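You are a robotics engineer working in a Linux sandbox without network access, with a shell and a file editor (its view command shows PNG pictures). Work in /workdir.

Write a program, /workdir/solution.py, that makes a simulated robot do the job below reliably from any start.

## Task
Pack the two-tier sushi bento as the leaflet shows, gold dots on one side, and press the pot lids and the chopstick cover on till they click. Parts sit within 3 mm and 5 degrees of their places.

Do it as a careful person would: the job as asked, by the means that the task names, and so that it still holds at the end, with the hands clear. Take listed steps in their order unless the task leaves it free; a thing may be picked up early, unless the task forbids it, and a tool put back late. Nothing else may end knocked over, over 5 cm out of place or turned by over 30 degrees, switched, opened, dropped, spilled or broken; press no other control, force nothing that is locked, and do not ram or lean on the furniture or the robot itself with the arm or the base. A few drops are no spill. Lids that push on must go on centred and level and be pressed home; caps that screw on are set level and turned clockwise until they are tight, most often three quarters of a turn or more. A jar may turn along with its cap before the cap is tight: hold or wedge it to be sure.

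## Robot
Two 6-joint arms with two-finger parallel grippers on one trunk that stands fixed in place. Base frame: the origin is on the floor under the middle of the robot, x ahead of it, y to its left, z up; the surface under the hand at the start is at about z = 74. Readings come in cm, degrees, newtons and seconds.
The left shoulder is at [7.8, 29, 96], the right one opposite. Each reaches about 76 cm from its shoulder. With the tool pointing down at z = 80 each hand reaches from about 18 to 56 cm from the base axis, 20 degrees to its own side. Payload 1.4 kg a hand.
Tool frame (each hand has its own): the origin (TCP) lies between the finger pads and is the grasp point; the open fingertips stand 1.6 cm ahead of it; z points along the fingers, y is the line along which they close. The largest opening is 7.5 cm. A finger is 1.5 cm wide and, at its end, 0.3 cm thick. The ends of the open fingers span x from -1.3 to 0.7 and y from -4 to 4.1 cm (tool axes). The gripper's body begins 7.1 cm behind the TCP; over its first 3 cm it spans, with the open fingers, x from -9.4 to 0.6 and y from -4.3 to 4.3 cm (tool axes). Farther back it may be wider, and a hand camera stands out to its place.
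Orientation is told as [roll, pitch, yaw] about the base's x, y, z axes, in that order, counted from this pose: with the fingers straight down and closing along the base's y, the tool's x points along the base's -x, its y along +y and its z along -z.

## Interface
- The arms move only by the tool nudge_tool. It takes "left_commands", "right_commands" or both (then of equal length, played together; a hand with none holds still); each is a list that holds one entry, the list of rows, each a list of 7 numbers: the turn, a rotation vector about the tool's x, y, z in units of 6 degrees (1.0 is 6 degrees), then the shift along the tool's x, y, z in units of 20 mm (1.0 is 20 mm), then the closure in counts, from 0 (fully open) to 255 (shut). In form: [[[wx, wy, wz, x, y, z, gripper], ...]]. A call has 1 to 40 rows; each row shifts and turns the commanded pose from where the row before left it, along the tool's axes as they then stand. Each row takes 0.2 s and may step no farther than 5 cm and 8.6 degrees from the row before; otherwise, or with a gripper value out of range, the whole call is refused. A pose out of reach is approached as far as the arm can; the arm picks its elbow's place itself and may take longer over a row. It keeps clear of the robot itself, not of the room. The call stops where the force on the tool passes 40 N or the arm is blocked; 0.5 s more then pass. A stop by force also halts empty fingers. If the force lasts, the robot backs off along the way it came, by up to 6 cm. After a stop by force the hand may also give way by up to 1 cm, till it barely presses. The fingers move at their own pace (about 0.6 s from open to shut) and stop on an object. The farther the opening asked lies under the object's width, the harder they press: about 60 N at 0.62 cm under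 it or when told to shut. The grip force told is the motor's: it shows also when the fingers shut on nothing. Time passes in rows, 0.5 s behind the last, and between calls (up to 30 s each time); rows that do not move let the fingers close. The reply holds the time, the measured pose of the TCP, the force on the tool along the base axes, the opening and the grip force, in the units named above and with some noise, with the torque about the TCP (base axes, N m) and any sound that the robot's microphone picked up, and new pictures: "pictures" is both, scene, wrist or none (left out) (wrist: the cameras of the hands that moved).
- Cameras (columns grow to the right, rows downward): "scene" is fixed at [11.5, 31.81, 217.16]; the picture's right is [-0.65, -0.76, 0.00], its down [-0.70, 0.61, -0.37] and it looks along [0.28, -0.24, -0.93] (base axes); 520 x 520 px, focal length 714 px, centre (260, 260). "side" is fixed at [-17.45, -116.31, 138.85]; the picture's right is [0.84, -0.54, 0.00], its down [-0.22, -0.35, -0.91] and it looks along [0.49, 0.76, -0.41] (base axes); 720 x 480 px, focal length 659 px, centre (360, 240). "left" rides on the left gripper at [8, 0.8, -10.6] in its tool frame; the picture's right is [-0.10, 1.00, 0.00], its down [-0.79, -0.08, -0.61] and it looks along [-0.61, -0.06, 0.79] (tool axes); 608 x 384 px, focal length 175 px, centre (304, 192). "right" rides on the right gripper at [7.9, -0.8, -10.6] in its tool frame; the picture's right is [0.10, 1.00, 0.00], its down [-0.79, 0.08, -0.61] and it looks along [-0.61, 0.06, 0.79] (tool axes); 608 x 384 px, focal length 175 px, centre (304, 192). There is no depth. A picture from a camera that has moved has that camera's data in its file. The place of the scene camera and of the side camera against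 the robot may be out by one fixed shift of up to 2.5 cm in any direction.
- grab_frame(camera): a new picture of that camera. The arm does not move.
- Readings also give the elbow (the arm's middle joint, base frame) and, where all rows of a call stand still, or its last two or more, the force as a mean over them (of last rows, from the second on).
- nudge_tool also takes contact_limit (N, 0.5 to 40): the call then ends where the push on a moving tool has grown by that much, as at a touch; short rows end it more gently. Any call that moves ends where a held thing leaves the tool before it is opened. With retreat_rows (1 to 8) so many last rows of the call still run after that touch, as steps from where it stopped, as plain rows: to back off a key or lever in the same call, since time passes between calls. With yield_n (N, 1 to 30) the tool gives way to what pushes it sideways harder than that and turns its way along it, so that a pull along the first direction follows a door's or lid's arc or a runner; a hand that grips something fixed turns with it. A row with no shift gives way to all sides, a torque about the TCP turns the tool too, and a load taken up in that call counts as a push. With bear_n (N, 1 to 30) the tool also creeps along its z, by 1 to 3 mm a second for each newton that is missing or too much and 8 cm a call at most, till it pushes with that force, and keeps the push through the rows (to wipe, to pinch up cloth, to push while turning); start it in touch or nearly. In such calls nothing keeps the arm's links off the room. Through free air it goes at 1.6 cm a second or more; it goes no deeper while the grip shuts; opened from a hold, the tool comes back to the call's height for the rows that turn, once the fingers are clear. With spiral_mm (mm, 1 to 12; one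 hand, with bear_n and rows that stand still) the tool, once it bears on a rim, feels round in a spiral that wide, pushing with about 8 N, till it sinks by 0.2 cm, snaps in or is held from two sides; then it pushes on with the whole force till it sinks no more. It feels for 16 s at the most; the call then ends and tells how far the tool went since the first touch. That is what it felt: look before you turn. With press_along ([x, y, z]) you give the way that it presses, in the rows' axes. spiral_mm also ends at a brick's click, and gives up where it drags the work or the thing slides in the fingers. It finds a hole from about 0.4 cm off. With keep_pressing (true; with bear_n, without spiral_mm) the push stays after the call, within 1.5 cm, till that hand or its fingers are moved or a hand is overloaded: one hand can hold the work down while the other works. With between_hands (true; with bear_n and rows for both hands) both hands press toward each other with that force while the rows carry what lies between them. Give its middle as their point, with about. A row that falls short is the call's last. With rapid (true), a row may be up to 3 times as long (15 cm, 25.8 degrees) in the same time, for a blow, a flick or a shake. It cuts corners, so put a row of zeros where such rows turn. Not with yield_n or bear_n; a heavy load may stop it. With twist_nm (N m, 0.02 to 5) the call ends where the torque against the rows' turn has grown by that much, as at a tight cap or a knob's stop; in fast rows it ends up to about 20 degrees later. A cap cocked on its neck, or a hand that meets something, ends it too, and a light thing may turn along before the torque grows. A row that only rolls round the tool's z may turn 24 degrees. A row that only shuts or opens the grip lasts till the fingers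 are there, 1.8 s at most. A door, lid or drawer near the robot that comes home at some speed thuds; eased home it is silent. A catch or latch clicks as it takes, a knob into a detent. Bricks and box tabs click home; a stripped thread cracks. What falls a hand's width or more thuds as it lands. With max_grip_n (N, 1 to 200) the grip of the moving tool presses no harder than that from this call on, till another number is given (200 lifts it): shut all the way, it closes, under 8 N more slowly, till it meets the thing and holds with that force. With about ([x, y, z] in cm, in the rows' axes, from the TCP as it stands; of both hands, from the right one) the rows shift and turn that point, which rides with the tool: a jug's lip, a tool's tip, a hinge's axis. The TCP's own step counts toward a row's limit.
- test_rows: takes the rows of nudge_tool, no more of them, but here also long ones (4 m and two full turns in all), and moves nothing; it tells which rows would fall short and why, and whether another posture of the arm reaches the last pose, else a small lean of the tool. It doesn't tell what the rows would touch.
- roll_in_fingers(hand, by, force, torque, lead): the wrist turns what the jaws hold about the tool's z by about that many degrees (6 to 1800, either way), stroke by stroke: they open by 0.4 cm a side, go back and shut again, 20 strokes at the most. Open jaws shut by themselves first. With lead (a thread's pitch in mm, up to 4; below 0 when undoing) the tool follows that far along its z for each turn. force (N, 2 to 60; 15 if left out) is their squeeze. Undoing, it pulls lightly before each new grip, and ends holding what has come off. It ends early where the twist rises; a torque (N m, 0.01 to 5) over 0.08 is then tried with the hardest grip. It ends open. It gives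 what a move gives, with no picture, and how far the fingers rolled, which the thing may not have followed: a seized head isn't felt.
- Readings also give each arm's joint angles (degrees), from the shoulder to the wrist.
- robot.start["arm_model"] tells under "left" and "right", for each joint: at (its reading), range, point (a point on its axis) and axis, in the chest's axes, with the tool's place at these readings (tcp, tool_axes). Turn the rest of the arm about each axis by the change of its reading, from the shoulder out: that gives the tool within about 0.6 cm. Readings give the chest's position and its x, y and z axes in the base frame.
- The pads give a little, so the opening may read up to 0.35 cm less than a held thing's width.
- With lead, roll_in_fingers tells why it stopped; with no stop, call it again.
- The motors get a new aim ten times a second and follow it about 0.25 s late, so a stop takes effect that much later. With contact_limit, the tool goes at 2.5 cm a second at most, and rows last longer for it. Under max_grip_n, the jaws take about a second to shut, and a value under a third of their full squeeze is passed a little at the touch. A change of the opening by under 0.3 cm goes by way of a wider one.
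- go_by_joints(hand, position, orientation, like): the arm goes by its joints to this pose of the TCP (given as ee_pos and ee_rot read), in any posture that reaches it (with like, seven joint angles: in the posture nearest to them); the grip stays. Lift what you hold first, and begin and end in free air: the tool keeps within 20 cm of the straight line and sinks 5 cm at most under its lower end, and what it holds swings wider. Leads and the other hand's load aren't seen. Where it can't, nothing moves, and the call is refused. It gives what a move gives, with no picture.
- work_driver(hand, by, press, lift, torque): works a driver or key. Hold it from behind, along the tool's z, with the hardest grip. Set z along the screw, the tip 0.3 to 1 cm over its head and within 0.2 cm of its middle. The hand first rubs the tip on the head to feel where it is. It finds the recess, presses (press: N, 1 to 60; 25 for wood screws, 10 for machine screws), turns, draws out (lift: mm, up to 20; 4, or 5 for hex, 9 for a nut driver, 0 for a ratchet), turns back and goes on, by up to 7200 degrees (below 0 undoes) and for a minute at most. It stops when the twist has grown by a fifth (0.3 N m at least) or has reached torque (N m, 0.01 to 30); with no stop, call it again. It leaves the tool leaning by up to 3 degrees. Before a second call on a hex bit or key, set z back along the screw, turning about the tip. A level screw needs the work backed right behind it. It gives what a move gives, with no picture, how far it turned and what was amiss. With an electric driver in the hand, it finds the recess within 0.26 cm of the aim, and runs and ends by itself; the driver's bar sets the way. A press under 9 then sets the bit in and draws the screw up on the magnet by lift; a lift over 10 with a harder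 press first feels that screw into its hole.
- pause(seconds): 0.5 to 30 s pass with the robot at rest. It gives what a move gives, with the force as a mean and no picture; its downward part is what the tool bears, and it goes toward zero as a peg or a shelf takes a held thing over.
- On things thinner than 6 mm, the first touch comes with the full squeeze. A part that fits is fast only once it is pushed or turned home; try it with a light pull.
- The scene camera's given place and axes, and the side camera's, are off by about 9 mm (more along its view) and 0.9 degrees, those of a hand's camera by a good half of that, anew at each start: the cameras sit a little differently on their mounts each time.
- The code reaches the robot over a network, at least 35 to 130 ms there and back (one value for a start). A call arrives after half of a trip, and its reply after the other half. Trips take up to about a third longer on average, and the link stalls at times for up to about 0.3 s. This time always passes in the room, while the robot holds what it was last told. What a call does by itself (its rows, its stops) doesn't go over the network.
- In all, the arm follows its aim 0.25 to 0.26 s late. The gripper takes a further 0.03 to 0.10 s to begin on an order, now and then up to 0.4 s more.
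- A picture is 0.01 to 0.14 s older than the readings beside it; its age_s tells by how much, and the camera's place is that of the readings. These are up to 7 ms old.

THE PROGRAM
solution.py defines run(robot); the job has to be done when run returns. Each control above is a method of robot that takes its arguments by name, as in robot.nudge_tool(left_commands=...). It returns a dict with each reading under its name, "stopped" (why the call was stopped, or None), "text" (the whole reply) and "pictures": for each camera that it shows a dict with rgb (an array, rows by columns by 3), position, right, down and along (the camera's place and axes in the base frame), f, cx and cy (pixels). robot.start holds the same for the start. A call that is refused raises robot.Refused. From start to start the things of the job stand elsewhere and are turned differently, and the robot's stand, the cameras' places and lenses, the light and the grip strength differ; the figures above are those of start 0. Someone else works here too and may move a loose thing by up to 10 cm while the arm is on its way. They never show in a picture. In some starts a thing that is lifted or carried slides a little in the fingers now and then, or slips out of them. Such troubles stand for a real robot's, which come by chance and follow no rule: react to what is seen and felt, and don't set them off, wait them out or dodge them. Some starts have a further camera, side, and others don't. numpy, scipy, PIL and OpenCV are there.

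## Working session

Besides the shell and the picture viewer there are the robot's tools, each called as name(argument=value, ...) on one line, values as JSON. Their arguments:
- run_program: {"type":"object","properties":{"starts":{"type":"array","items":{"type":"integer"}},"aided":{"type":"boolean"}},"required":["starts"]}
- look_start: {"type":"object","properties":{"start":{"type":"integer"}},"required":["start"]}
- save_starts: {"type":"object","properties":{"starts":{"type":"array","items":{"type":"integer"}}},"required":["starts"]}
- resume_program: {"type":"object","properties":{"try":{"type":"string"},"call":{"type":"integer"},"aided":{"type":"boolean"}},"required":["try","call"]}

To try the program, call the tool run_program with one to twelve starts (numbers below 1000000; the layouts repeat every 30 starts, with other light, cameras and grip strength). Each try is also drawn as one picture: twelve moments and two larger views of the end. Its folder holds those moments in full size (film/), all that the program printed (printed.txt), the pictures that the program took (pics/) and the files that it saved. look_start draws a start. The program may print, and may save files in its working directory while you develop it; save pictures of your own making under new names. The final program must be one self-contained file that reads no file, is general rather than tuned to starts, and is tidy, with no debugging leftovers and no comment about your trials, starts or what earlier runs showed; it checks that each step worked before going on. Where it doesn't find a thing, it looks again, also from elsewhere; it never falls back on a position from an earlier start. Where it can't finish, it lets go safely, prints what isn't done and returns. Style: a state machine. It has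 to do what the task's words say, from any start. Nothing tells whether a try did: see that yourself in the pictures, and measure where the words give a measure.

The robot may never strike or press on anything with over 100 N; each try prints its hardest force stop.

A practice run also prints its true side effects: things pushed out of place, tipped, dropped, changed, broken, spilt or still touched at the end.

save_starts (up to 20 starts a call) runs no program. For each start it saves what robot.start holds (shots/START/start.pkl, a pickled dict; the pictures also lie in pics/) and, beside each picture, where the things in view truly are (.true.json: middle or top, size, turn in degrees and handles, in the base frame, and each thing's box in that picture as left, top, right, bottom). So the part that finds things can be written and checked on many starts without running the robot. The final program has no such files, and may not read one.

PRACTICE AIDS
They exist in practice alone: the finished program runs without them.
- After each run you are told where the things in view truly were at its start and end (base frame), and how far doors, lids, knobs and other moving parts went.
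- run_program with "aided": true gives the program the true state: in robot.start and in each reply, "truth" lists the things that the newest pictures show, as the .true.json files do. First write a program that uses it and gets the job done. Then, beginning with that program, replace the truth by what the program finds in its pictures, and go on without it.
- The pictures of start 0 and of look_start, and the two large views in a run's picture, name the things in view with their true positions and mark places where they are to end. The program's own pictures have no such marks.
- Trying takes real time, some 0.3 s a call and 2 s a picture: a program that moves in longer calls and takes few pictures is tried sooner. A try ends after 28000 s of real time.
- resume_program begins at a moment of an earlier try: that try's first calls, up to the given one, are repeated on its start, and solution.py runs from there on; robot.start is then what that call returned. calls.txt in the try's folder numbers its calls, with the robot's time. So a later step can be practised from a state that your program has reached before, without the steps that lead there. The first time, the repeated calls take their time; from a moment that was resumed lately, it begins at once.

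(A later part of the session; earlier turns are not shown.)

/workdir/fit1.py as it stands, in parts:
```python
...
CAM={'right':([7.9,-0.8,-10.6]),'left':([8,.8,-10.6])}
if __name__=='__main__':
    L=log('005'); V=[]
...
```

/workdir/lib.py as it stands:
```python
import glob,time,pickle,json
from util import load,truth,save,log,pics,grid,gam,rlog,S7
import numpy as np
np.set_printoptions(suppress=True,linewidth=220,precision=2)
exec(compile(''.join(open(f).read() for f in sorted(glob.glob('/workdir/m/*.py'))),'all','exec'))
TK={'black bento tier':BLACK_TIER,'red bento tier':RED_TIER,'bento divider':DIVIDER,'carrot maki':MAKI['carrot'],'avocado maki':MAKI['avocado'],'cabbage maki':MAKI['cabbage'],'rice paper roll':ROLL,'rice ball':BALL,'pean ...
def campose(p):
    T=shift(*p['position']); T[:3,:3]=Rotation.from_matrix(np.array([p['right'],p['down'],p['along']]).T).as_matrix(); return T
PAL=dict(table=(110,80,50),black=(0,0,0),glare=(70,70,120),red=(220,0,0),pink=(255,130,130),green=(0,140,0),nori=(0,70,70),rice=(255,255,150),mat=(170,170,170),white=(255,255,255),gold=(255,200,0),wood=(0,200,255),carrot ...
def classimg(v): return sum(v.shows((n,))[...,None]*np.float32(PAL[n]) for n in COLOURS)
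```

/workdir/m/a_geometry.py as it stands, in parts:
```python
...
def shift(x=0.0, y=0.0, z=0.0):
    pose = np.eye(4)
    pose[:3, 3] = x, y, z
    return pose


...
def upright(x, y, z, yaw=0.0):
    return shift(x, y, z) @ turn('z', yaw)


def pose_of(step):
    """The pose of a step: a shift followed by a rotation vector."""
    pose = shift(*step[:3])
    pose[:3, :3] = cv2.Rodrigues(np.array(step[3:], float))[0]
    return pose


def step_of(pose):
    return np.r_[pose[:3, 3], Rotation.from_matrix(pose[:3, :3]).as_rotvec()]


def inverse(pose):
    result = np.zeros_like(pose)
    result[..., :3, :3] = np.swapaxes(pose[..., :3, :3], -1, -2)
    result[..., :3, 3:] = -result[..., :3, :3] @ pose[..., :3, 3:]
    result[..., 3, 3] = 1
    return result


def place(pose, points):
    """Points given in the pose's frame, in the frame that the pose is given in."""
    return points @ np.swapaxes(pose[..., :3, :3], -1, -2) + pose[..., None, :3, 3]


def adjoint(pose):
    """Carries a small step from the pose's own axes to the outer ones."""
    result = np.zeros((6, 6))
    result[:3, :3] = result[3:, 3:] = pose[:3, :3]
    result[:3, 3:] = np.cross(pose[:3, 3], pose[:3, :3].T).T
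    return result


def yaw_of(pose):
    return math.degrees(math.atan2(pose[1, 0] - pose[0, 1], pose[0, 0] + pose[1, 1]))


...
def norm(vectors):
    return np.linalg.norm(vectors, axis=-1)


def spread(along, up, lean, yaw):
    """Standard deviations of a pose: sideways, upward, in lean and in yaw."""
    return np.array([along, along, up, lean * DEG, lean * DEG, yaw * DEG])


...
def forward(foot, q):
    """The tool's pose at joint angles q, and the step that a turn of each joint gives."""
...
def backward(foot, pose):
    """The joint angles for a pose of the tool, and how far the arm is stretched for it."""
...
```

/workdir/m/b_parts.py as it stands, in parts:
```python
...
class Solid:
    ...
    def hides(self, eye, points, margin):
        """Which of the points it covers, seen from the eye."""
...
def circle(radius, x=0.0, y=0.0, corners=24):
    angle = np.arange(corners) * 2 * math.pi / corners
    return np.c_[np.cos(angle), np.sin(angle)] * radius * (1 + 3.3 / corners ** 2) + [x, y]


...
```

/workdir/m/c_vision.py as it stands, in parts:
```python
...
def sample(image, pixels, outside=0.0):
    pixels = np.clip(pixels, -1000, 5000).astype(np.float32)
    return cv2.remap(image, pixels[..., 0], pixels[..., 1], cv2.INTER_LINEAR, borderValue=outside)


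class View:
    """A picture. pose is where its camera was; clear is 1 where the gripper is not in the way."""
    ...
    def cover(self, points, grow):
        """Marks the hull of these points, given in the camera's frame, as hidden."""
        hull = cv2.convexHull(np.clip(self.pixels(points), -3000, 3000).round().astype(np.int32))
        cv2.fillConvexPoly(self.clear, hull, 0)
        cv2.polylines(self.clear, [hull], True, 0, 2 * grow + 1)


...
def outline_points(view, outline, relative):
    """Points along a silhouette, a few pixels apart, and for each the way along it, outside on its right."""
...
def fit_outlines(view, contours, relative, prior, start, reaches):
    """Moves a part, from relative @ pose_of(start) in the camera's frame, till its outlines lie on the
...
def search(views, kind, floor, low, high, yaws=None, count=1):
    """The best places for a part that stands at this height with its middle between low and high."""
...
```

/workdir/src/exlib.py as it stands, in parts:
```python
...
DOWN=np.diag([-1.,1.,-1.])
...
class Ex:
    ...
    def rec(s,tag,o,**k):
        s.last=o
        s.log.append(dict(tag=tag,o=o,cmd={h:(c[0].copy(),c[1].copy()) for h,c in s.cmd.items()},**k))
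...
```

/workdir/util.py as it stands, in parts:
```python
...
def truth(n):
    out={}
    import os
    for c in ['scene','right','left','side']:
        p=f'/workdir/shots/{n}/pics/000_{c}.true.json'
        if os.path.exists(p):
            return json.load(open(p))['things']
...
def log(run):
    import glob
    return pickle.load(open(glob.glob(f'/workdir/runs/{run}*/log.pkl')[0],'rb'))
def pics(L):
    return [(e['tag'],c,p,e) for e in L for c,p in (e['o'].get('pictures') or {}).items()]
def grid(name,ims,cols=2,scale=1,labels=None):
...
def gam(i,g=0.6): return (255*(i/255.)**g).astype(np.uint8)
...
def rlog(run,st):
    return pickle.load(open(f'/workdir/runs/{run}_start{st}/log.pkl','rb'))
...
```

View /workdir/v/a.png

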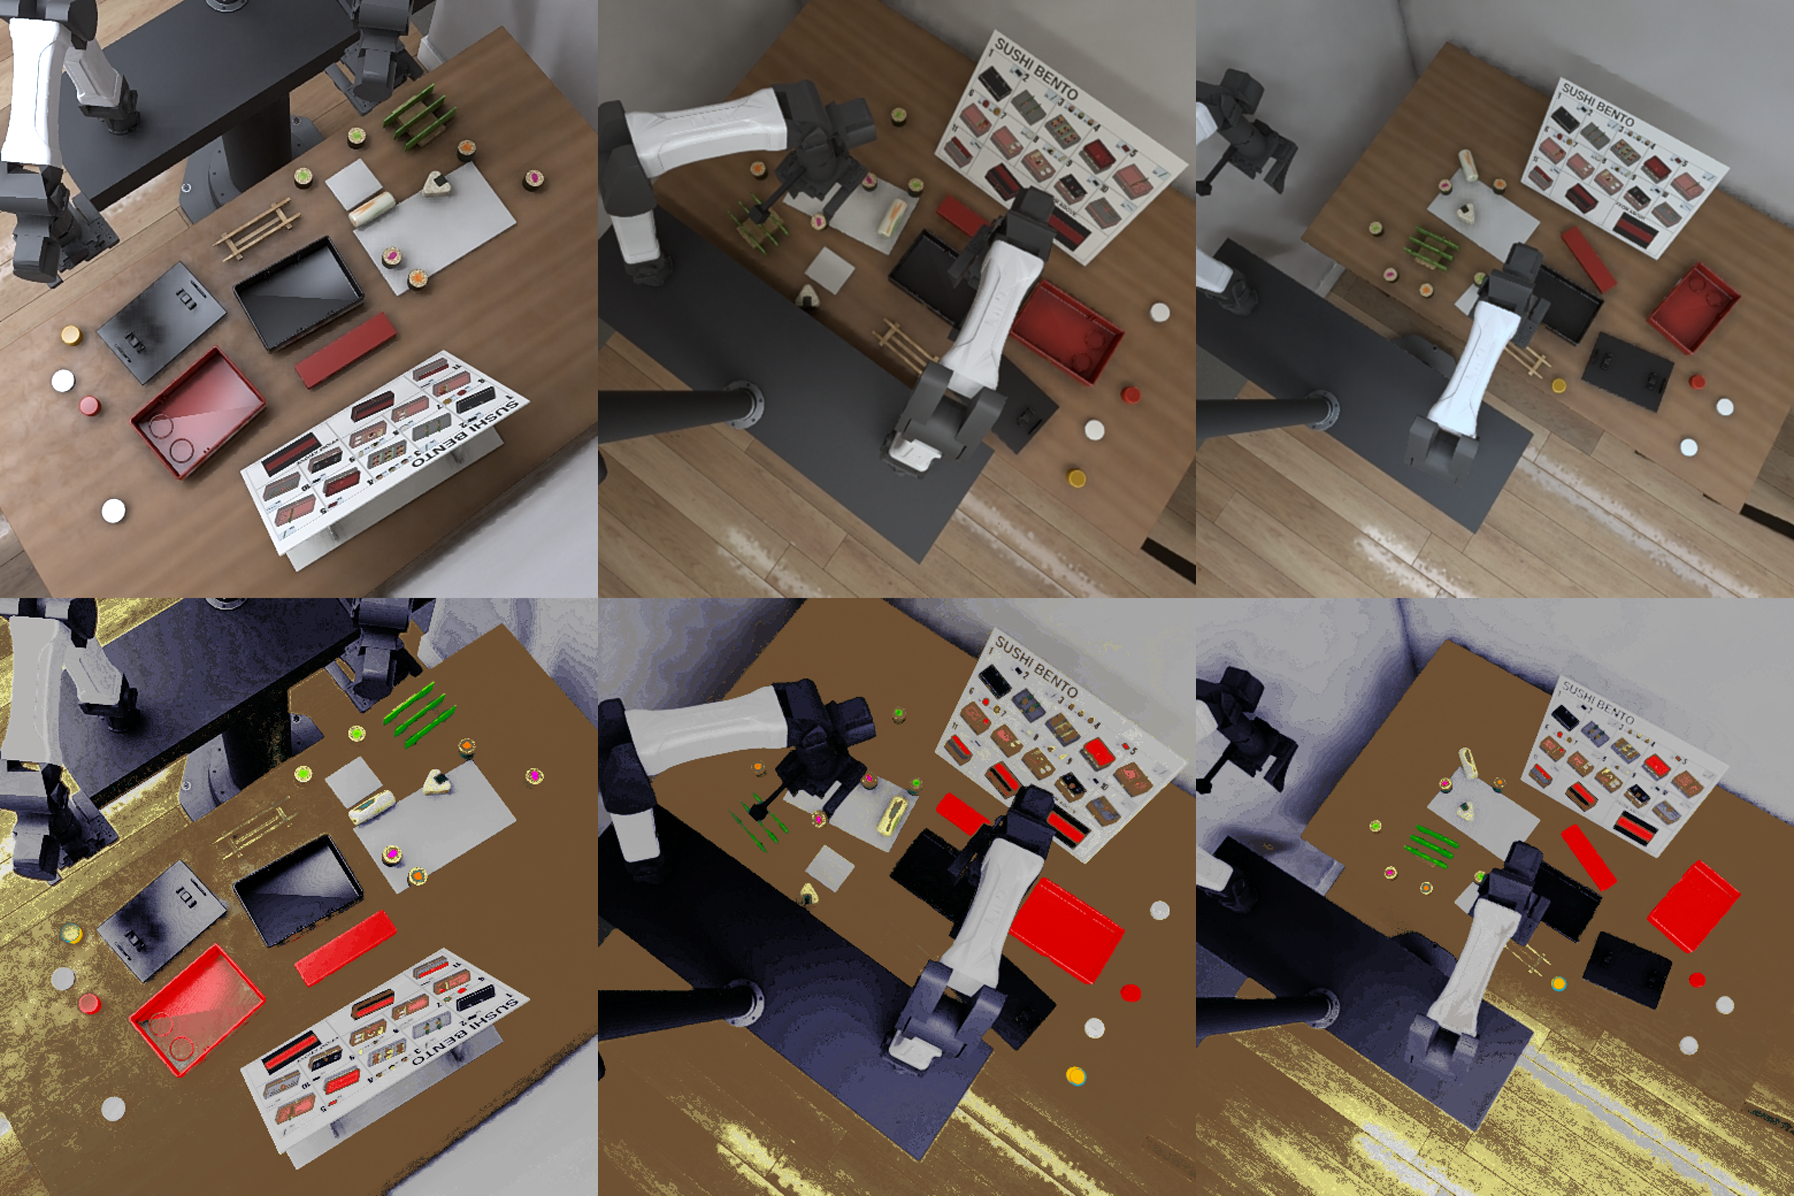

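View /workdir/v/b.png

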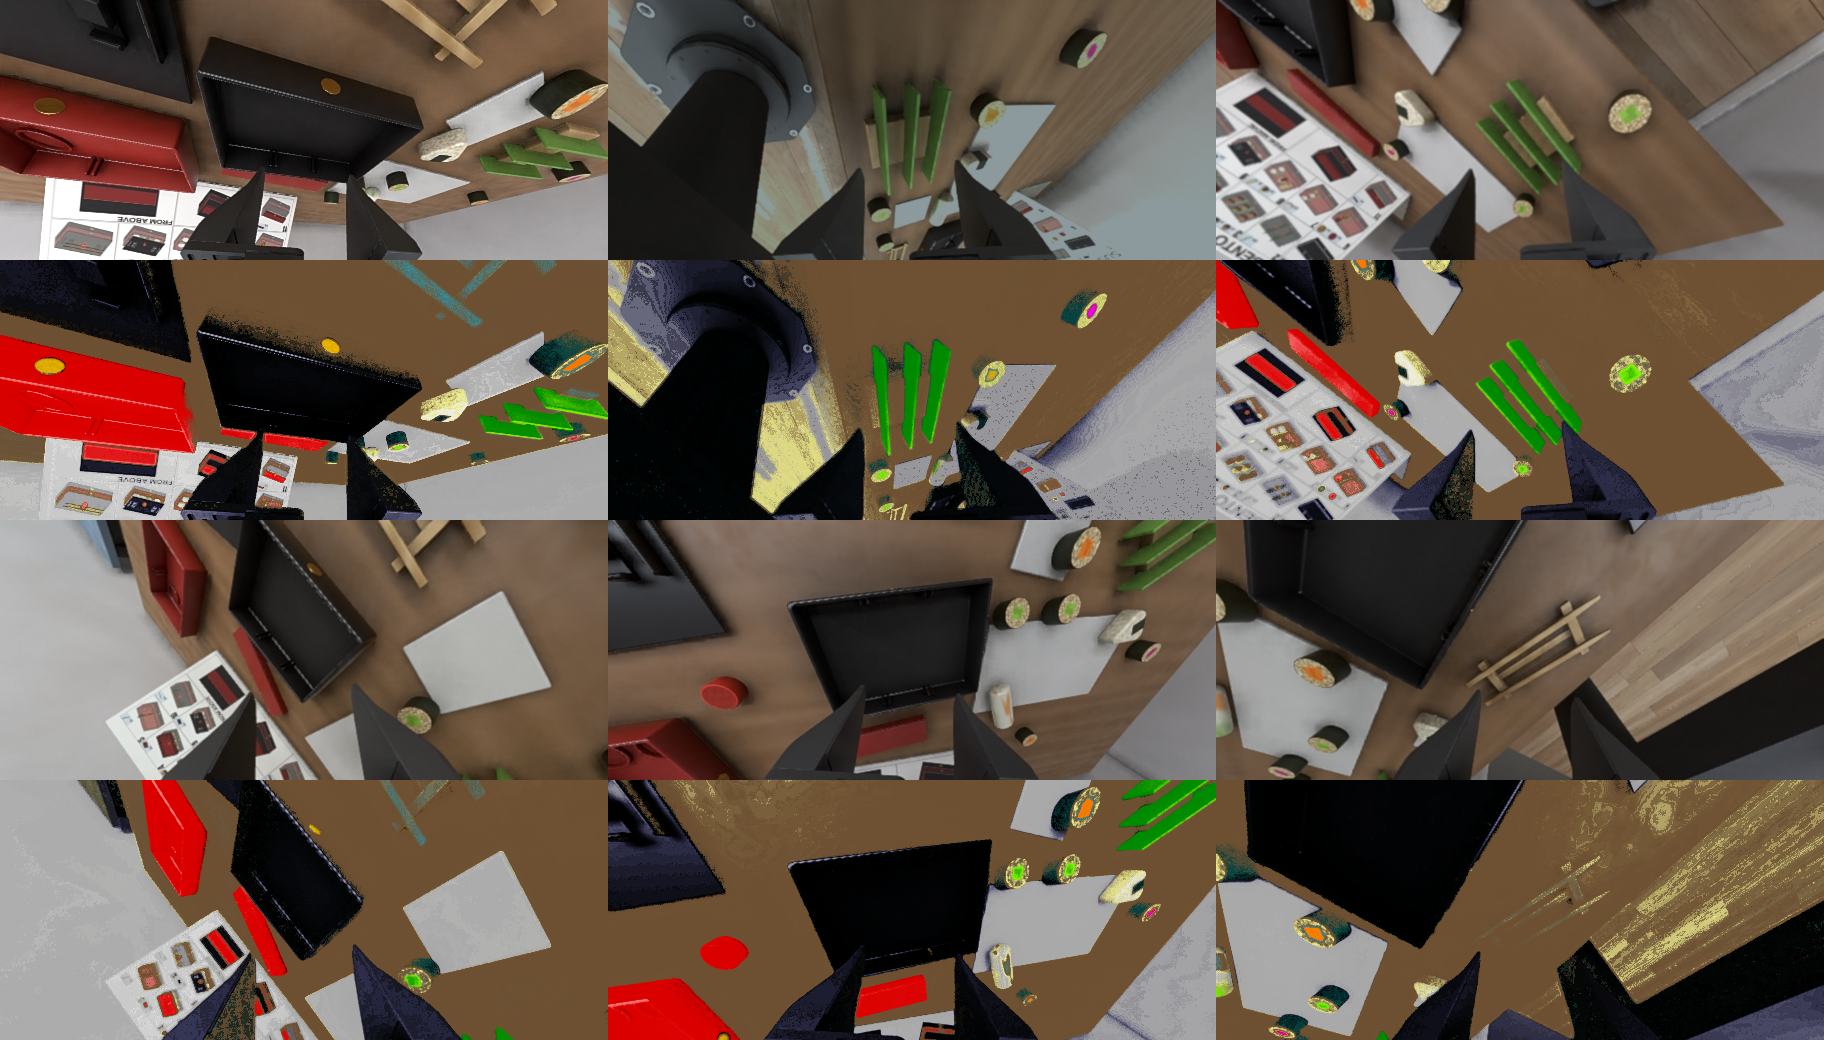

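```bash
cd /workdir && cat > m/d_world.py <<'E'


# ------------------------------------------------------------------------------ the world model

class Node:
    """Something with an uncertain pose in the frame of its parent."""

    def __init__(self, model, parent, pose, sigma):
        self.model, self.parent, self.pose = model, parent, pose
        self.span = model.add(self, sigma)

    def world(self):
        return self.parent.world() @ self.pose if self.parent else self.pose

    def jacobian(self):
        """The step, in the world's axes, that each unknown of the model gives this node."""
        result = self.parent.jacobian() if self.parent else np.zeros((6, len(self.model.covariance)))
        result[:, self.span] += self.own_jacobian()
        return result

    def own_jacobian(self):
        return adjoint(self.world())

    def correct(self, change):
        self.pose = self.pose @ pose_of(change)

    def put(self, parent, pose, sigma):
        """Forgets what was known, and takes this pose in the world, fixed to this parent."""
        self.parent = parent
        self.pose = inverse(parent.world()) @ pose if parent else pose
        self.model.forget(self.span, sigma)


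class Part(Node):
    def __init__(self, model, kind, pose, sigma):
        super().__init__(model, None, pose, sigma)
        self.kind = kind
        model.parts.append(self)

    def __str__(self):
        return self.kind.name


class Tool(Node):
    """A hand's true pose. Its joints are off by a fixed amount, by sag and by their play."""

    OFFSET = [0.5, 3, 3, 3, 3, 4]
    SAG = [0.7, 0.7, 0.7, 0.7]
    PLAY = [0.3, 0.15, 0.15, 0.2, 0.2, 0.3]

    def __init__(self, model, foot):
        stand = Node(model, None, shift(*foot, SHOULDER_HEIGHT), spread(1.0, 1.0, 1.0, 3.0))
        super().__init__(model, stand, np.eye(4), self.OFFSET + self.SAG + self.PLAY)
        self.foot, self.errors = foot, np.zeros(self.span.stop - self.span.start)
        self.reading = self.angles = self.twists = None

    def mixing(self, q):
        """How the errors add up at the joints."""
        forearm, hand = np.sin(np.cumsum(q[1:4])[1:] * DEG)
        levers = [np.sin(q[1] * DEG) + forearm - 1.4, 2 * (forearm - 0.9), 2 * hand, 2 * np.sin(q[4] * DEG)]
        return np.c_[np.eye(6), np.eye(6)[:, 1:5] * levers, np.eye(6)]

    def read(self, pose):
        """Takes a new reading; the joints that have moved lie anywhere in their play again."""
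        angles = backward(self.foot, pose)[0]
        travel = np.full(6, 99.0) if self.angles is None else np.abs(angles - self.angles)
        kept = np.exp(-travel / 1.0 - travel.max() / 10)
        self.errors[-6:] *= kept
        self.model.fade(slice(self.span.stop - 6, self.span.stop), kept, self.PLAY)
        self.reading, self.angles = pose, angles
        self.correct(0.0)

    def correct(self, change):
        self.errors += change
        true, twists = forward((0, 0), self.angles + self.mixing(self.angles) @ self.errors)
        lower = shift(z=-SHOULDER_HEIGHT)
        self.pose = lower @ true @ inverse(forward(self.foot, self.angles)[0]) @ self.reading
        self.twists = adjoint(lower) @ twists @ self.mixing(self.angles) * DEG

    def own_jacobian(self):
        return adjoint(self.parent.world()) @ self.twists


class Model:
    """All nodes with their joint covariance: a Kalman filter over poses."""

    def __init__(self):
        self.nodes, self.parts = [], []
        self.covariance = np.zeros((0, 0))

    def add(self, node, sigma):
        span = slice(len(self.covariance), len(self.covariance) + len(sigma))
        self.covariance = np.pad(self.covariance, (0, len(sigma)))
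        self.nodes.append(node)
        self.forget(span, sigma)
        return span

    def fade(self, span, kept, sigma):
        self.covariance[span] *= kept[:, None]
        self.covariance[:, span] *= kept
        self.covariance[span, span] += np.diag((1 - kept ** 2) * np.square(sigma))

    def forget(self, span, sigma):
        self.fade(span, np.zeros(len(sigma)), sigma)

    def loosen(self, node, sigma):
        self.covariance[node.span, node.span] += np.diag(np.square(sigma))

    def relation(self, node, other):
        """The node's pose in the other's frame, its jacobian in the node's axes and its covariance."""
        pose = node.world()
        jacobian = adjoint(inverse(pose)) @ (node.jacobian() - other.jacobian())
        return inverse(other.world()) @ pose, jacobian, jacobian @ self.covariance @ jacobian.T + 1e-9 * np.eye(6)

    def absorb(self, node, other, fit):
        """Corrects all nodes by a fit of this node in the other's frame."""
        relative, jacobian, prior = self.relation(node, other)
        gain = self.covariance @ jacobian.T @ np.linalg.inv(prior)
        target = relative @ pose_of(fit.step)
        for _ in range(2):
            change = gain @ step_of(inverse(node.world()) @ other.world() @ target)
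            for each in self.nodes:
                if change[each.span].any():
                    each.correct(change[each.span])
        self.covariance -= gain @ (prior - np.linalg.inv(np.linalg.inv(prior) + fit.information)) @ gain.T
        self.covariance = (self.covariance + self.covariance.T) / 2

    def visible(self, part, eye, points):
        """Which points of a part's outline the other parts leave free; all in the world's frame."""
        free = np.ones(len(points), bool)
        middle = points.mean(0)
        size, sight = norm(points - middle).max(), (middle - eye) / norm(middle - eye)
        for other in self.parts:
            if other is part:
                continue
            pose = other.world()
            if norm(np.cross(pose[:3, 3] - eye, sight)) > size + norm(other.kind.plan).max() + other.kind.height:
                continue
            local = place(inverse(pose), np.vstack([eye, points + (eye - points) / norm(eye - points)[:, None] * 0.4]))
            for block in other.kind.blocks:
                free &= ~block.hides(local[0], local[1:], 0.12)
        return free

    def fit(self, view, camera, part, start, reaches, slack=0.0):
        """Fits the part's outlines in a view; slack widens what the model allows."""
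        relative, _, prior = self.relation(part, camera)
        view.pose = camera.world()

        def contours(pose):
            for outline in part.kind.outlines:
                points, along = outline_points(view, outline, pose)
                if len(points) > 2:
                    free = self.visible(part, view.pose[:3, 3], place(view.pose @ pose, points))
                    yield outline.colours, points[free], along[free]

        return fit_outlines(view, contours, relative, prior + np.diag(np.square(slack) * np.ones(6)), start, reaches)


# ------------------------------------------------------------------------------------ the hands

def finger_edges(width):
    """Points on the edges of both fingers in the tool's frame, and the way along them."""
    points, along = [], []
    for side in (-1, 1):
        for line, sense in ((FINGER_BACK, -side), (FINGER_FACE, side)):
            line = (line + [0, width / 2, 0]) * [1, side, 1]
            for a, b in zip(line, line[1:]):
                count = max(3, int(norm(b - a) / 0.15))
                points += [a + (b - a) * (k + 0.5) / count for k in range(count)]
                along += [(b - a) * sense] * count
    return np.array(points), np.array(along)


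def hide_gripper(view, tool, width):
    """Marks the gripper in a hand camera's view; tool is the tool's pose in the camera's frame."""
    mirror = -np.sign(inverse(tool)[1, 3])
    for side in (-1, 1):
        finger = np.vstack([FINGER_BACK, FINGER_FACE, [[0.6, 2.6, -7], [-7, 0.4, -5.5], [-7, 2.6, -7]]])
        for piece in ([0, 1, 3, 4, 5], [1, 2, 5, 6, 7, 8, 9]):
            view.cover(place(tool, (finger[piece] + [0, width / 2, 0]) * [1, side, 1]), 2)
    view.cover(place(tool, np.array([[0.7, mirror * (y - width / 2), z] for y in (-2.6, 3.6) for z in (-5.6, -8)])), 2)
    view.cover(place(tool, np.array([[0.7, y, z] for y in (-4.6, 4.6) for z in (-6.9, -13)])), 2)


def fit_fingers(model, pictures, camera, width):
    """Finds a hand camera's mount from the fingers, which stay sharp in the mean of its pictures."""
    view = View(dict(pictures[0], rgb=np.mean([picture['rgb'] for picture in pictures], 0)), camera.world())
    light = np.log(cv2.GaussianBlur(view.rgb.mean(2), (0, 0), 1.2) + 15)
    view.maps['finger',] = np.clip((cv2.dilate(light, np.ones((9, 9), np.uint8)) - light) * 5, 0, 1)
    relative, _, prior = model.relation(camera.parent, camera)
    points, along = finger_edges(width)
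    seen = place(relative, points[::3])
    normals = np.cross(seen, along[::3] @ relative[:3, :3].T)[:, :2]
    normals *= 3 / norm(normals)[:, None]
    shifts = np.mgrid[-1.2:1.21:0.12, -1.2:1.21:0.12, -2.2:2.21:0.2].reshape(3, -1).T
    pixels = view.pixels(seen + shifts[:, None])
    contrast = np.clip(sample(light, pixels + normals) - sample(light, pixels - normals), -0.3, 0.3).mean(1)
    start = np.r_[shifts[contrast.argmax()] @ relative[:3, :3], 0, 0, 0]
    fit = fit_outlines(view, lambda pose: [(('finger',), points, along)], relative, prior, start, (4, 3, 2, 2))
    if fit.share > 0.5:
        model.absorb(camera.parent, camera, fit)
    return fit.share > 0.5
E
cat >> lib.py <<'E'
def toolpose(o,h):
    T=shift(*o[h+'_ee_pos']); T[:3,:3]=Rotation.from_euler('xyz',o[h+'_ee_rot'],degrees=True).as_matrix()@DOWN[:3,:3]; return T
FEET={'left':(6,30),'right':(6,-30)}
def overlay(model,view,camera,parts=None,s=2,blocks=False):
    im=cv2.resize(gam(np.clip(view.rgb,0,255),.8),None,fx=s,fy=s,interpolation=cv2.INTER_CUBIC); view.pose=camera.world()
    cs,_=cv2.findContours((view.clear<.5).astype(np.uint8),cv2.RETR_LIST,cv2.CHAIN_APPROX_SIMPLE); cv2.polylines(im,[c*s for c in cs],True,(0,0,255),1)
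    for p in parts or model.parts:
        rel=inverse(view.pose)@p.world()
        if blocks:
            for b in p.kind.blocks:
                for e in b.edges:
                    X=place(rel,e)
                    if X[:,2].min()>1: cv2.polylines(im,[(np.clip((view.pixels(X)+.5)*s-.5,-9999,9999)*16).astype(np.int32)],False,(0,255,255),1,cv2.LINE_AA,4)
            continue
        for o in p.kind.outlines:
            P,A=outline_points(view,o,rel)
            if len(P)<3: continue
            P=P[model.visible(p,view.pose[:3,3],place(p.world(),P))]; X=place(rel,P)
            for u in (view.pixels(X[X[:,2]>2])+.5)*s-.5: cv2.circle(im,(int(u[0]*16),int(u[1]*16)),10,(0,255,255),-1,cv2.LINE_AA,4)
    return im
E
cat > rep.py <<'E'
from lib import *
import sys
def replay(st,run='007',verbose=False,tags=('cal',),hands=('right','left'),truthsig=None):
    L=rlog(run,st); M=Model(); rng=np.random.default_rng(0); rec=[]; views=[]
    for t in truth(st):
        k=TK[t['name']]; food='maki' in k.name or 'rice' in k.name
        sg=spread(.03,.03,.05,.3) if not food else spread(.03,.03,.3,.3)
        if t['tilt']: sg=spread(.4,.2,12,5)
        if k is DIVIDER: sg=spread(.03,.03,1,.3)
        Part(M,k,upright(t['centre'][0],t['centre'][1],(t['centre'][2]-t['size'][2]/2) if food else t['foot_top_z'][0],t['yaw']),sg)
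    tools={}
    for h in hands:
        P=[(p,e) for t,c,p,e in pics(L) if c==h and t in tags]
        tool=Tool(M,FEET[h]); tool.read(toolpose(P[0][1]['o'],h))
        cam=Node(M,tool,inverse(toolpose(P[0][1]['o'],h))@campose(P[0][0]),spread(.3,.6,.5,.5)); c0=cam.pose.copy(); tools[h]=tool,cam
        okf=fit_fingers(M,[p for p,e in P[:8]],cam,7.5)
        if verbose: print('fingers',okf,step_of(inverse(c0)@cam.pose)*[1,1,1,57,57,57])
        for i,(p,e) in enumerate(P):
            tool.read(toolpose(e['o'],h)); v=View(p,cam.world()); hide_gripper(v,inverse(cam.pose),e['o'][h+'_width']); out=''
            def size(p):
                X=place(inverse(cam.world()),p.world()[None,:3,3]); uv=v.pixels(X)
                return -(norm(p.kind.plan).max()+2)/norm(X)[0]*(X[0,2]>2 and -100<uv[0,0]<700 and -100<uv[0,1]<400)
            for part in sorted(M.parts,key=size):
                if size(part)>-.08: continue
                rel,A,S=M.relation(part,cam); sig=np.sqrt(np.trace(S[:3,:3])); px=sig*175/norm(rel[:3,3]); start=np.zeros(6); v.pose=cam.world()
                if px>6:
                    T=part.world(); hit=search([v],part.kind,T[2,3],T[:2,3]-2.5*sig,T[:2,3]+2.5*sig,yaw_of(T)+np.arange(-10,11,5))[0]
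                    if hit.score<.4: out+=' [%s? %.2f]'%(part.kind.name[:7],hit.score); continue
                    start=step_of(inverse(T)@upright(hit.x,hit.y,T[2,3],hit.yaw))
                f=M.fit(v,cam,part,start,(10,6,4,3,2) if px>3 else (5,3,2))
                chi=f.step@np.linalg.solve(S,f.step)
                good=f.seen>12 and f.share>.5 and chi<25
                if f.seen>12: out+=' %s%s %d %.2f c%.0f'%('' if good else '!!',part.kind.name[:7],f.seen,f.share,chi)
                rec.append(dict(h=h,i=i,part=M.parts.index(part),kind=part.kind.name,good=good,fit=f,rel=rel,S=S,chi=chi,reading=tool.reading,dist=norm(rel[:3,3])))
                if good: M.absorb(part,cam,f)
            rec.append(dict(h=h,i=i,kind='view',play=tool.errors[-6:].copy(),q=tool.angles))
            if verbose: print(h[0],i,out,tool.errors[-6:]); 
            views.append((h,v,cam.world(),overlay(M,v,cam) if verbose else None))
        print(st,h[0],tool.errors[:10],step_of(shift(-6,-FEET[h][1],-96)@tool.parent.pose)*[1,1,1,57,57,57])
    return M,rec,views,tools
if __name__=='__main__':
    t=time.time(); M,rec,V,_=replay(int(sys.argv[1]),verbose=True); print(time.time()-t)
    grid('a',[V[i][3] for i in (0,5,24,33)],2,.8)
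E
python rep.py 0 | cut -c1-260
```

```text
fingers True [-0.18  0.28 -1.23  0.03 -0.24 -0.23]
r 0  black t 100 0.92 c0 lid 46 0.94 c11 cabbage 34 0.57 c7 !!peanut  17 0.44 c0 avocado 29 0.80 c2 [-0.01 -0.    0.   -0.    0.    0.  ]
r 1  black t 143 0.85 c1 lid 15 1.00 c4 !!rice pa 26 0.35 c3 cabbage 23 0.77 c2 avocado 34 0.78 c2 [ 0.05  0.01 -0.   -0.01 -0.01  0.  ]
r 2  black t 114 0.82 c1 lid 48 0.84 c2 rice pa 35 0.72 c2 !!cabbage 39 0.45 c1 !!avocado 38 0.47 c4 !!peanut  16 0.44 c0 avocado 31 0.69 c1 [0.09 0.   0.01 0.02 0.07 0.06]
r 3  lid 30 0.94 c0 black t 97 0.96 c1 red tie 47 0.91 c1 divider 28 0.76 c0 divider 25 0.83 c1 divider 23 0.91 c1 rice ba 35 0.67 c1 !!carrot  36 0.49 c2 avocado 30 0.78 c0 avocado 25 0.70 c0 [-0.02 -0.01 -0.    0.01  0.01 -0.13]
r 4  black t 106 0.95 c1 lid 26 0.95 c0 red tie 46 0.89 c1 divider 24 0.58 c1 divider 29 0.72 c0 divider 23 0.83 c1 rice ba 37 0.57 c0 carrot  34 0.51 c1 avocado 30 0.79 c0 avocado 26 0.57 c0 [ 0.15 -0.02 -0.01  0.01  0.01 -0.04]
r 5  black t 97 0.97 c1 lid 29 1.00 c0 red tie 55 0.95 c1 divider 31 0.84 c0 divider 32 0.75 c0 divider 32 0.66 c0 rice ba 37 0.66 c0 !!carrot  38 0.43 c0 avocado 27 0.81 c0 [ 0.01  0.05  0.01 -0.08 -0.02 -0.11]
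r 6  black t 102 0.86 c2 lid 16 0.88 c0 avocado 32 0.67 c1 carrot  15 0.59 c0 [ 0.15 -0.04 -0.02  0.05 -0.    0.14]
r 7  black t 68 0.80 c0 rice pa 25 0.69 c1 rice ba 18 0.54 c0 cabbage 24 0.77 c0 avocado 27 0.74 c0 avocado 25 0.88 c0 [-0.06 -0.01 -0.   -0.   -0.06 -0.06]
r 8  !!lid 50 0.49 c1 black t 67 0.90 c1 red tie 40 0.71 c0 divider 25 0.67 c1 divider 19 0.51 c0 divider 17 1.00 c1 rice ba 19 0.68 c0 rice pa 17 0.95 c0 !!carrot  30 0.48 c0 [ 0.14 -0.04 -0.01  0.   -0.02  0.22]
r 9  black t 29 0.93 c0 lid 53 0.87 c1 red tie 36 0.91 c2 divider 34 0.79 c0 divider 34 0.74 c0 divider 27 0.76 c0 rice ba 35 0.75 c0 peanut  17 0.86 c0 carrot  37 0.61 c0 [ 0.19  0.04 -0.01 -0.1  -0.11 -0.14]
r 10  lid 94 1.00 c0 black t 59 0.92 c0 red tie 44 0.95 c0 peanut  24 0.71 c2 rice pa 18 0.56 c0 [ 0.05  0.03 -0.04 -0.05  0.04 -0.11]
r 11  lid 99 1.00 c1 red tie 61 0.99 c1 !!peanut  24 0.47 c1 chilli  14 1.00 c1 [-0.16  0.02 -0.01 -0.08  0.12 -0.  ]
r 12  lid 103 0.98 c1 red tie 35 0.87 c0 black t 26 0.70 c0 divider 16 0.81 c0 divider 18 0.83 c0 divider 18 0.78 c0 rice ba 23 0.72 c0 chilli  15 1.00 c1 [ 0.15  0.03 -0.02 -0.13 -0.01 -0.04]
r 13  lid 80 1.00 c0 black t 14 0.87 c0 red tie 66 0.95 c1 peanut  24 0.88 c1 [ 0.13 -0.03 -0.05 -0.01  0.01 -0.06]
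r 14  red tie 111 1.00 c0 chilli  15 1.00 c0 [-0.02 -0.02 -0.    0.03  0.    0.05]
r 15  lid 51 0.96 c0 red tie 106 0.97 c1 [ 0.16 -0.02 -0.01  0.03 -0.01  0.12]
r 16  red tie 116 0.98 c0 [-0.04 -0.03 -0.    0.04 -0.03  0.06]
r 17  red tie 110 0.88 c1 black t 26 0.93 c1 !!rice pa 17 0.38 c0 chilli  17 1.00 c1 !!cabbage 13 0.20 c0 [-0.05 -0.    0.02  0.05  0.07 -0.06]
r 18  lid 52 0.98 c0 red tie 45 0.98 c0 peanut  20 1.00 c0 [ 0.07 -0.01 -0.02 -0.03 -0.01 -0.04]
r 19  chilli  19 1.00 c1 [ 0.19  0.01  0.02  0.02  0.04 -0.02]
r 20  lid 36 0.81 c0 peanut  24 1.00 c1 divider 15 0.57 c0 divider 15 0.64 c0 !!rice ba 16 0.46 c0 chilli  13 1.00 c0 [-0.02  0.   -0.01 -0.01  0.02 -0.2 ]
r 21  chilli  23 1.00 c1 [0.14 0.03 0.04 0.05 0.03 0.02]
0 r [-0.    0.5   0.54 -0.63  0.47  0.06  0.27  0.08  0.34 -0.26] [-0.09 -0.04 -0.09 -0.19 -1.14 -0.13]
fingers True [ 0.18 -0.17 -0.88 -0.06  0.23  0.5 ]
l 0  divider 74 0.94 c4 divider 72 0.73 c2 divider 69 0.60 c1 !!rice ba 36 0.43 c2 !!rice pa 30 0.38 c1 !!cabbage 30 0.41 c5 avocado 34 0.76 c4 cabbage 29 0.63 c2 !!carrot  28 0.23 c0 [ 0.03  0.   -0.    0.01  0.    0.03]
l 1  !!divider 69 0.50 c2 divider 69 0.67 c0 divider 70 0.98 c1 !!cabbage 31 0.29 c6 !!rice pa 39 0.48 c4 !!rice ba 32 0.45 c2 carrot  37 0.66 c6 avocado 14 0.54 c0 [-0.03  0.04  0.01 -0.05  0.05 -0.05]
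l 2  divider 74 0.97 c1 divider 72 0.88 c1 divider 69 0.78 c1 !!rice ba 43 0.44 c1 rice pa 35 0.61 c0 carrot  22 0.55 c0 !!cabbage 17 0.37 c0 avocado 35 0.56 c1 cabbage 31 0.55 c1 !!carrot  29 0.28 c0 avocado 24 0.73 c2 [-0.18  0.04 -0.01 -0.11  0.01 -0.1 ]
l 3  divider 70 0.84 c1 divider 69 1.00 c2 divider 68 0.98 c0 !!rice pa 43 0.49 c1 avocado 43 0.58 c1 !!cabbage 35 0.46 c0 !!carrot  18 0.31 c0 [ 0.04 -0.06 -0.05 -0.01  0.07 -0.1 ]
l 4  divider 78 1.00 c2 divider 77 0.99 c1 divider 74 0.79 c1 rice ba 30 0.60 c1 rice pa 38 0.51 c1 !!cabbage 20 0.45 c0 avocado 38 0.65 c0 cabbage 33 0.62 c0 !!carrot  32 0.29 c0 avocado 26 0.72 c1 [-0.28  0.11 -0.05 -0.18  0.02  0.09]
l 5  black t 97 0.67 c2 red tie 16 1.00 c1 rice ba 81 0.55 c3 cabbage 36 0.59 c1 !!carrot  53 0.43 c2 [ 0.23 -0.04  0.05  0.18  0.01 -0.08]
l 6  black t 57 0.84 c0 red tie 28 1.00 c1 rice ba 34 0.76 c2 rice pa 43 0.73 c5 avocado 32 0.51 c2 cabbage 47 0.64 c1 avocado 34 0.76 c0 [-0.14  0.01  0.04 -0.    0.09 -0.13]
l 7  black t 75 0.69 c1 lid 24 0.66 c0 rice ba 61 0.80 c1 carrot  51 0.54 c3 !!avocado 15 0.36 c0 cabbage 47 0.62 c3 avocado 23 0.71 c0 [ 0.15  0.07  0.05 -0.   -0.09 -0.17]
l 8  black t 76 0.84 c0 lid 30 0.84 c1 red tie 40 1.00 c1 rice ba 53 0.69 c2 rice pa 38 0.80 c1 avocado 44 0.56 c0 cabbage 42 0.66 c0 avocado 14 0.59 c0 [-0.12  0.04 -0.03 -0.14  0.05 -0.11]
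l 9  black t 54 0.92 c2 divider 47 0.63 c2 divider 24 0.55 c0 divider 16 0.88 c0 rice ba 35 0.66 c0 carrot  49 0.53 c0 avocado 16 0.81 c0 cabbage 15 0.69 c0 !!cabbage 15 0.39 c0 [ 0.09  0.16  0.07 -0.03  0.08  0.03]
l 10  !!cabbage 52 0.47 c7 !!carrot  49 0.48 c5 [ 0.  0.  0. -0.  0.  0.]
l 11  black t 37 0.69 c1 rice pa 83 0.92 c4 lid 16 0.99 c0 !!avocado 66 0.45 c6 !!cabbage 58 0.42 c1 !!avocado 49 0.48 c1 [-0.03 -0.15 -0.08 -0.03  0.01 -0.05]
l 12  black t 53 0.84 c0 divider 56 0.86 c3 red tie 28 1.00 c0 rice ba 62 0.54 c1 rice pa 44 0.72 c0 avocado 48 0.69 c0 cabbage 41 0.69 c0 avocado 31 0.92 c0 !!carrot  33 0.20 c1 [-0.15  0.09 -0.07 -0.09  0.05  0.01]
l 13  black t 54 1.00 c0 !!rice ba 44 0.48 c1 red tie 35 0.80 c0 rice pa 39 0.77 c1 !!avocado 64 0.48 c0 cabbage 53 0.60 c0 avocado 30 0.58 c0 [-0.04 -0.01 -0.08 -0.08  0.05  0.09]
l 14  divider 18 0.57 c0 divider 48 0.76 c0 cabbage 45 0.64 c4 carrot  40 0.64 c1 avocado 15 0.54 c0 [-0.38  0.03 -0.04 -0.08 -0.07  0.1 ]
l 15  black t 37 0.78 c0 rice pa 61 0.71 c0 red tie 28 0.82 c0 !!rice ba 26 0.39 c2 !!avocado 56 0.49 c0 cabbage 46 0.63 c0 avocado 36 0.65 c0 [ 0.03 -0.06 -0.04 -0.01  0.03  0.03]
l 16  black t 35 0.80 c0 red tie 18 0.76 c1 rice ba 52 0.74 c1 carrot  65 0.55 c1 rice pa 34 0.66 c0 avocado 41 0.63 c0 !!cabbage 34 0.47 c0 avocado 25 0.65 c0 [ 0.2   0.01  0.03 -0.09 -0.04  0.08]
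l 17  black t 31 0.97 c1 divider 39 0.83 c1 divider 25 0.92 c0 divider 36 0.68 c0 rice ba 30 0.67 c0 carrot  56 0.58 c1 cabbage 35 0.67 c1 avocado 27 0.84 c0 [-0.13  0.04  0.08 -0.1   0.27  0.03]
l 18  divider 34 0.91 c0 !!rice pa 40 0.18 c0 !!carrot  47 0.34 c3 !!avocado 33 0.49 c1 !!cabbage 18 0.42 c1 [ 0.07 -0.02 -0.04 -0.03 -0.    0.09]
l 19  black t 31 0.94 c1 rice pa 86 0.83 c3 lid 18 0.57 c1 red tie 33 0.88 c0 avocado 17 0.56 c3 !!cabbage 62 0.48 c1 avocado 48 0.62 c1 [ 0.08 -0.05 -0.06  0.04  0.13  0.05]
l 20  divider 29 0.97 c0 black t 55 0.86 c0 rice ba 76 0.57 c2 red tie 32 0.81 c0 rice pa 36 0.67 c0 avocado 53 0.57 c0 cabbage 33 0.59 c0 !!carrot  20 0.02 c0 !!avocado 26 0.43 c0 [-0.04  0.05 -0.03 -0.09 -0.06  0.02]
l 21  !!black t 35 0.36 c0 rice ba 80 0.52 c1 !!rice pa 61 0.40 c0 lid 25 0.62 c1 avocado 67 0.56 c2 cabbage 51 0.71 c0 avocado 37 0.82 c0 [-0.07 -0.01 -0.09  0.01 -0.04 -0.01]
l 22  divider 28 0.96 c1 !!cabbage 51 0.41 c2 !!carrot  42 0.37 c1 [-0.2  -0.01 -0.02 -0.03 -0.08  0.05]
l 23  !!rice pa 64 0.41 c1 red tie 14 1.00 c0 !!rice ba 42 0.29 c0 avocado 52 0.67 c1 cabbage 31 0.63 c0 avocado 36 0.63 c0 [ 0.19  0.04 -0.05 -0.1   0.02 -0.05]
l 24  black t 46 1.00 c1 divider 65 0.81 c2 divider 63 0.57 c0 divider 40 0.82 c0 rice ba 48 0.74 c0 carrot  67 0.51 c1 rice pa 26 0.87 c0 avocado 39 0.80 c0 cabbage 35 0.66 c0 !!cabbage 30 0.38 c1 avocado 21 0.51 c0 [ 0.13  0.09  0.05 -0.19  0.    0.03]
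0 l [-0.    1.09  0.14  0.19  1.2   8.68 -0.04 -0.03  0.39 -0.13] [ 0.11  0.31  0.21  0.08 -0.88 -0.1 ]
8.738070964813232
```

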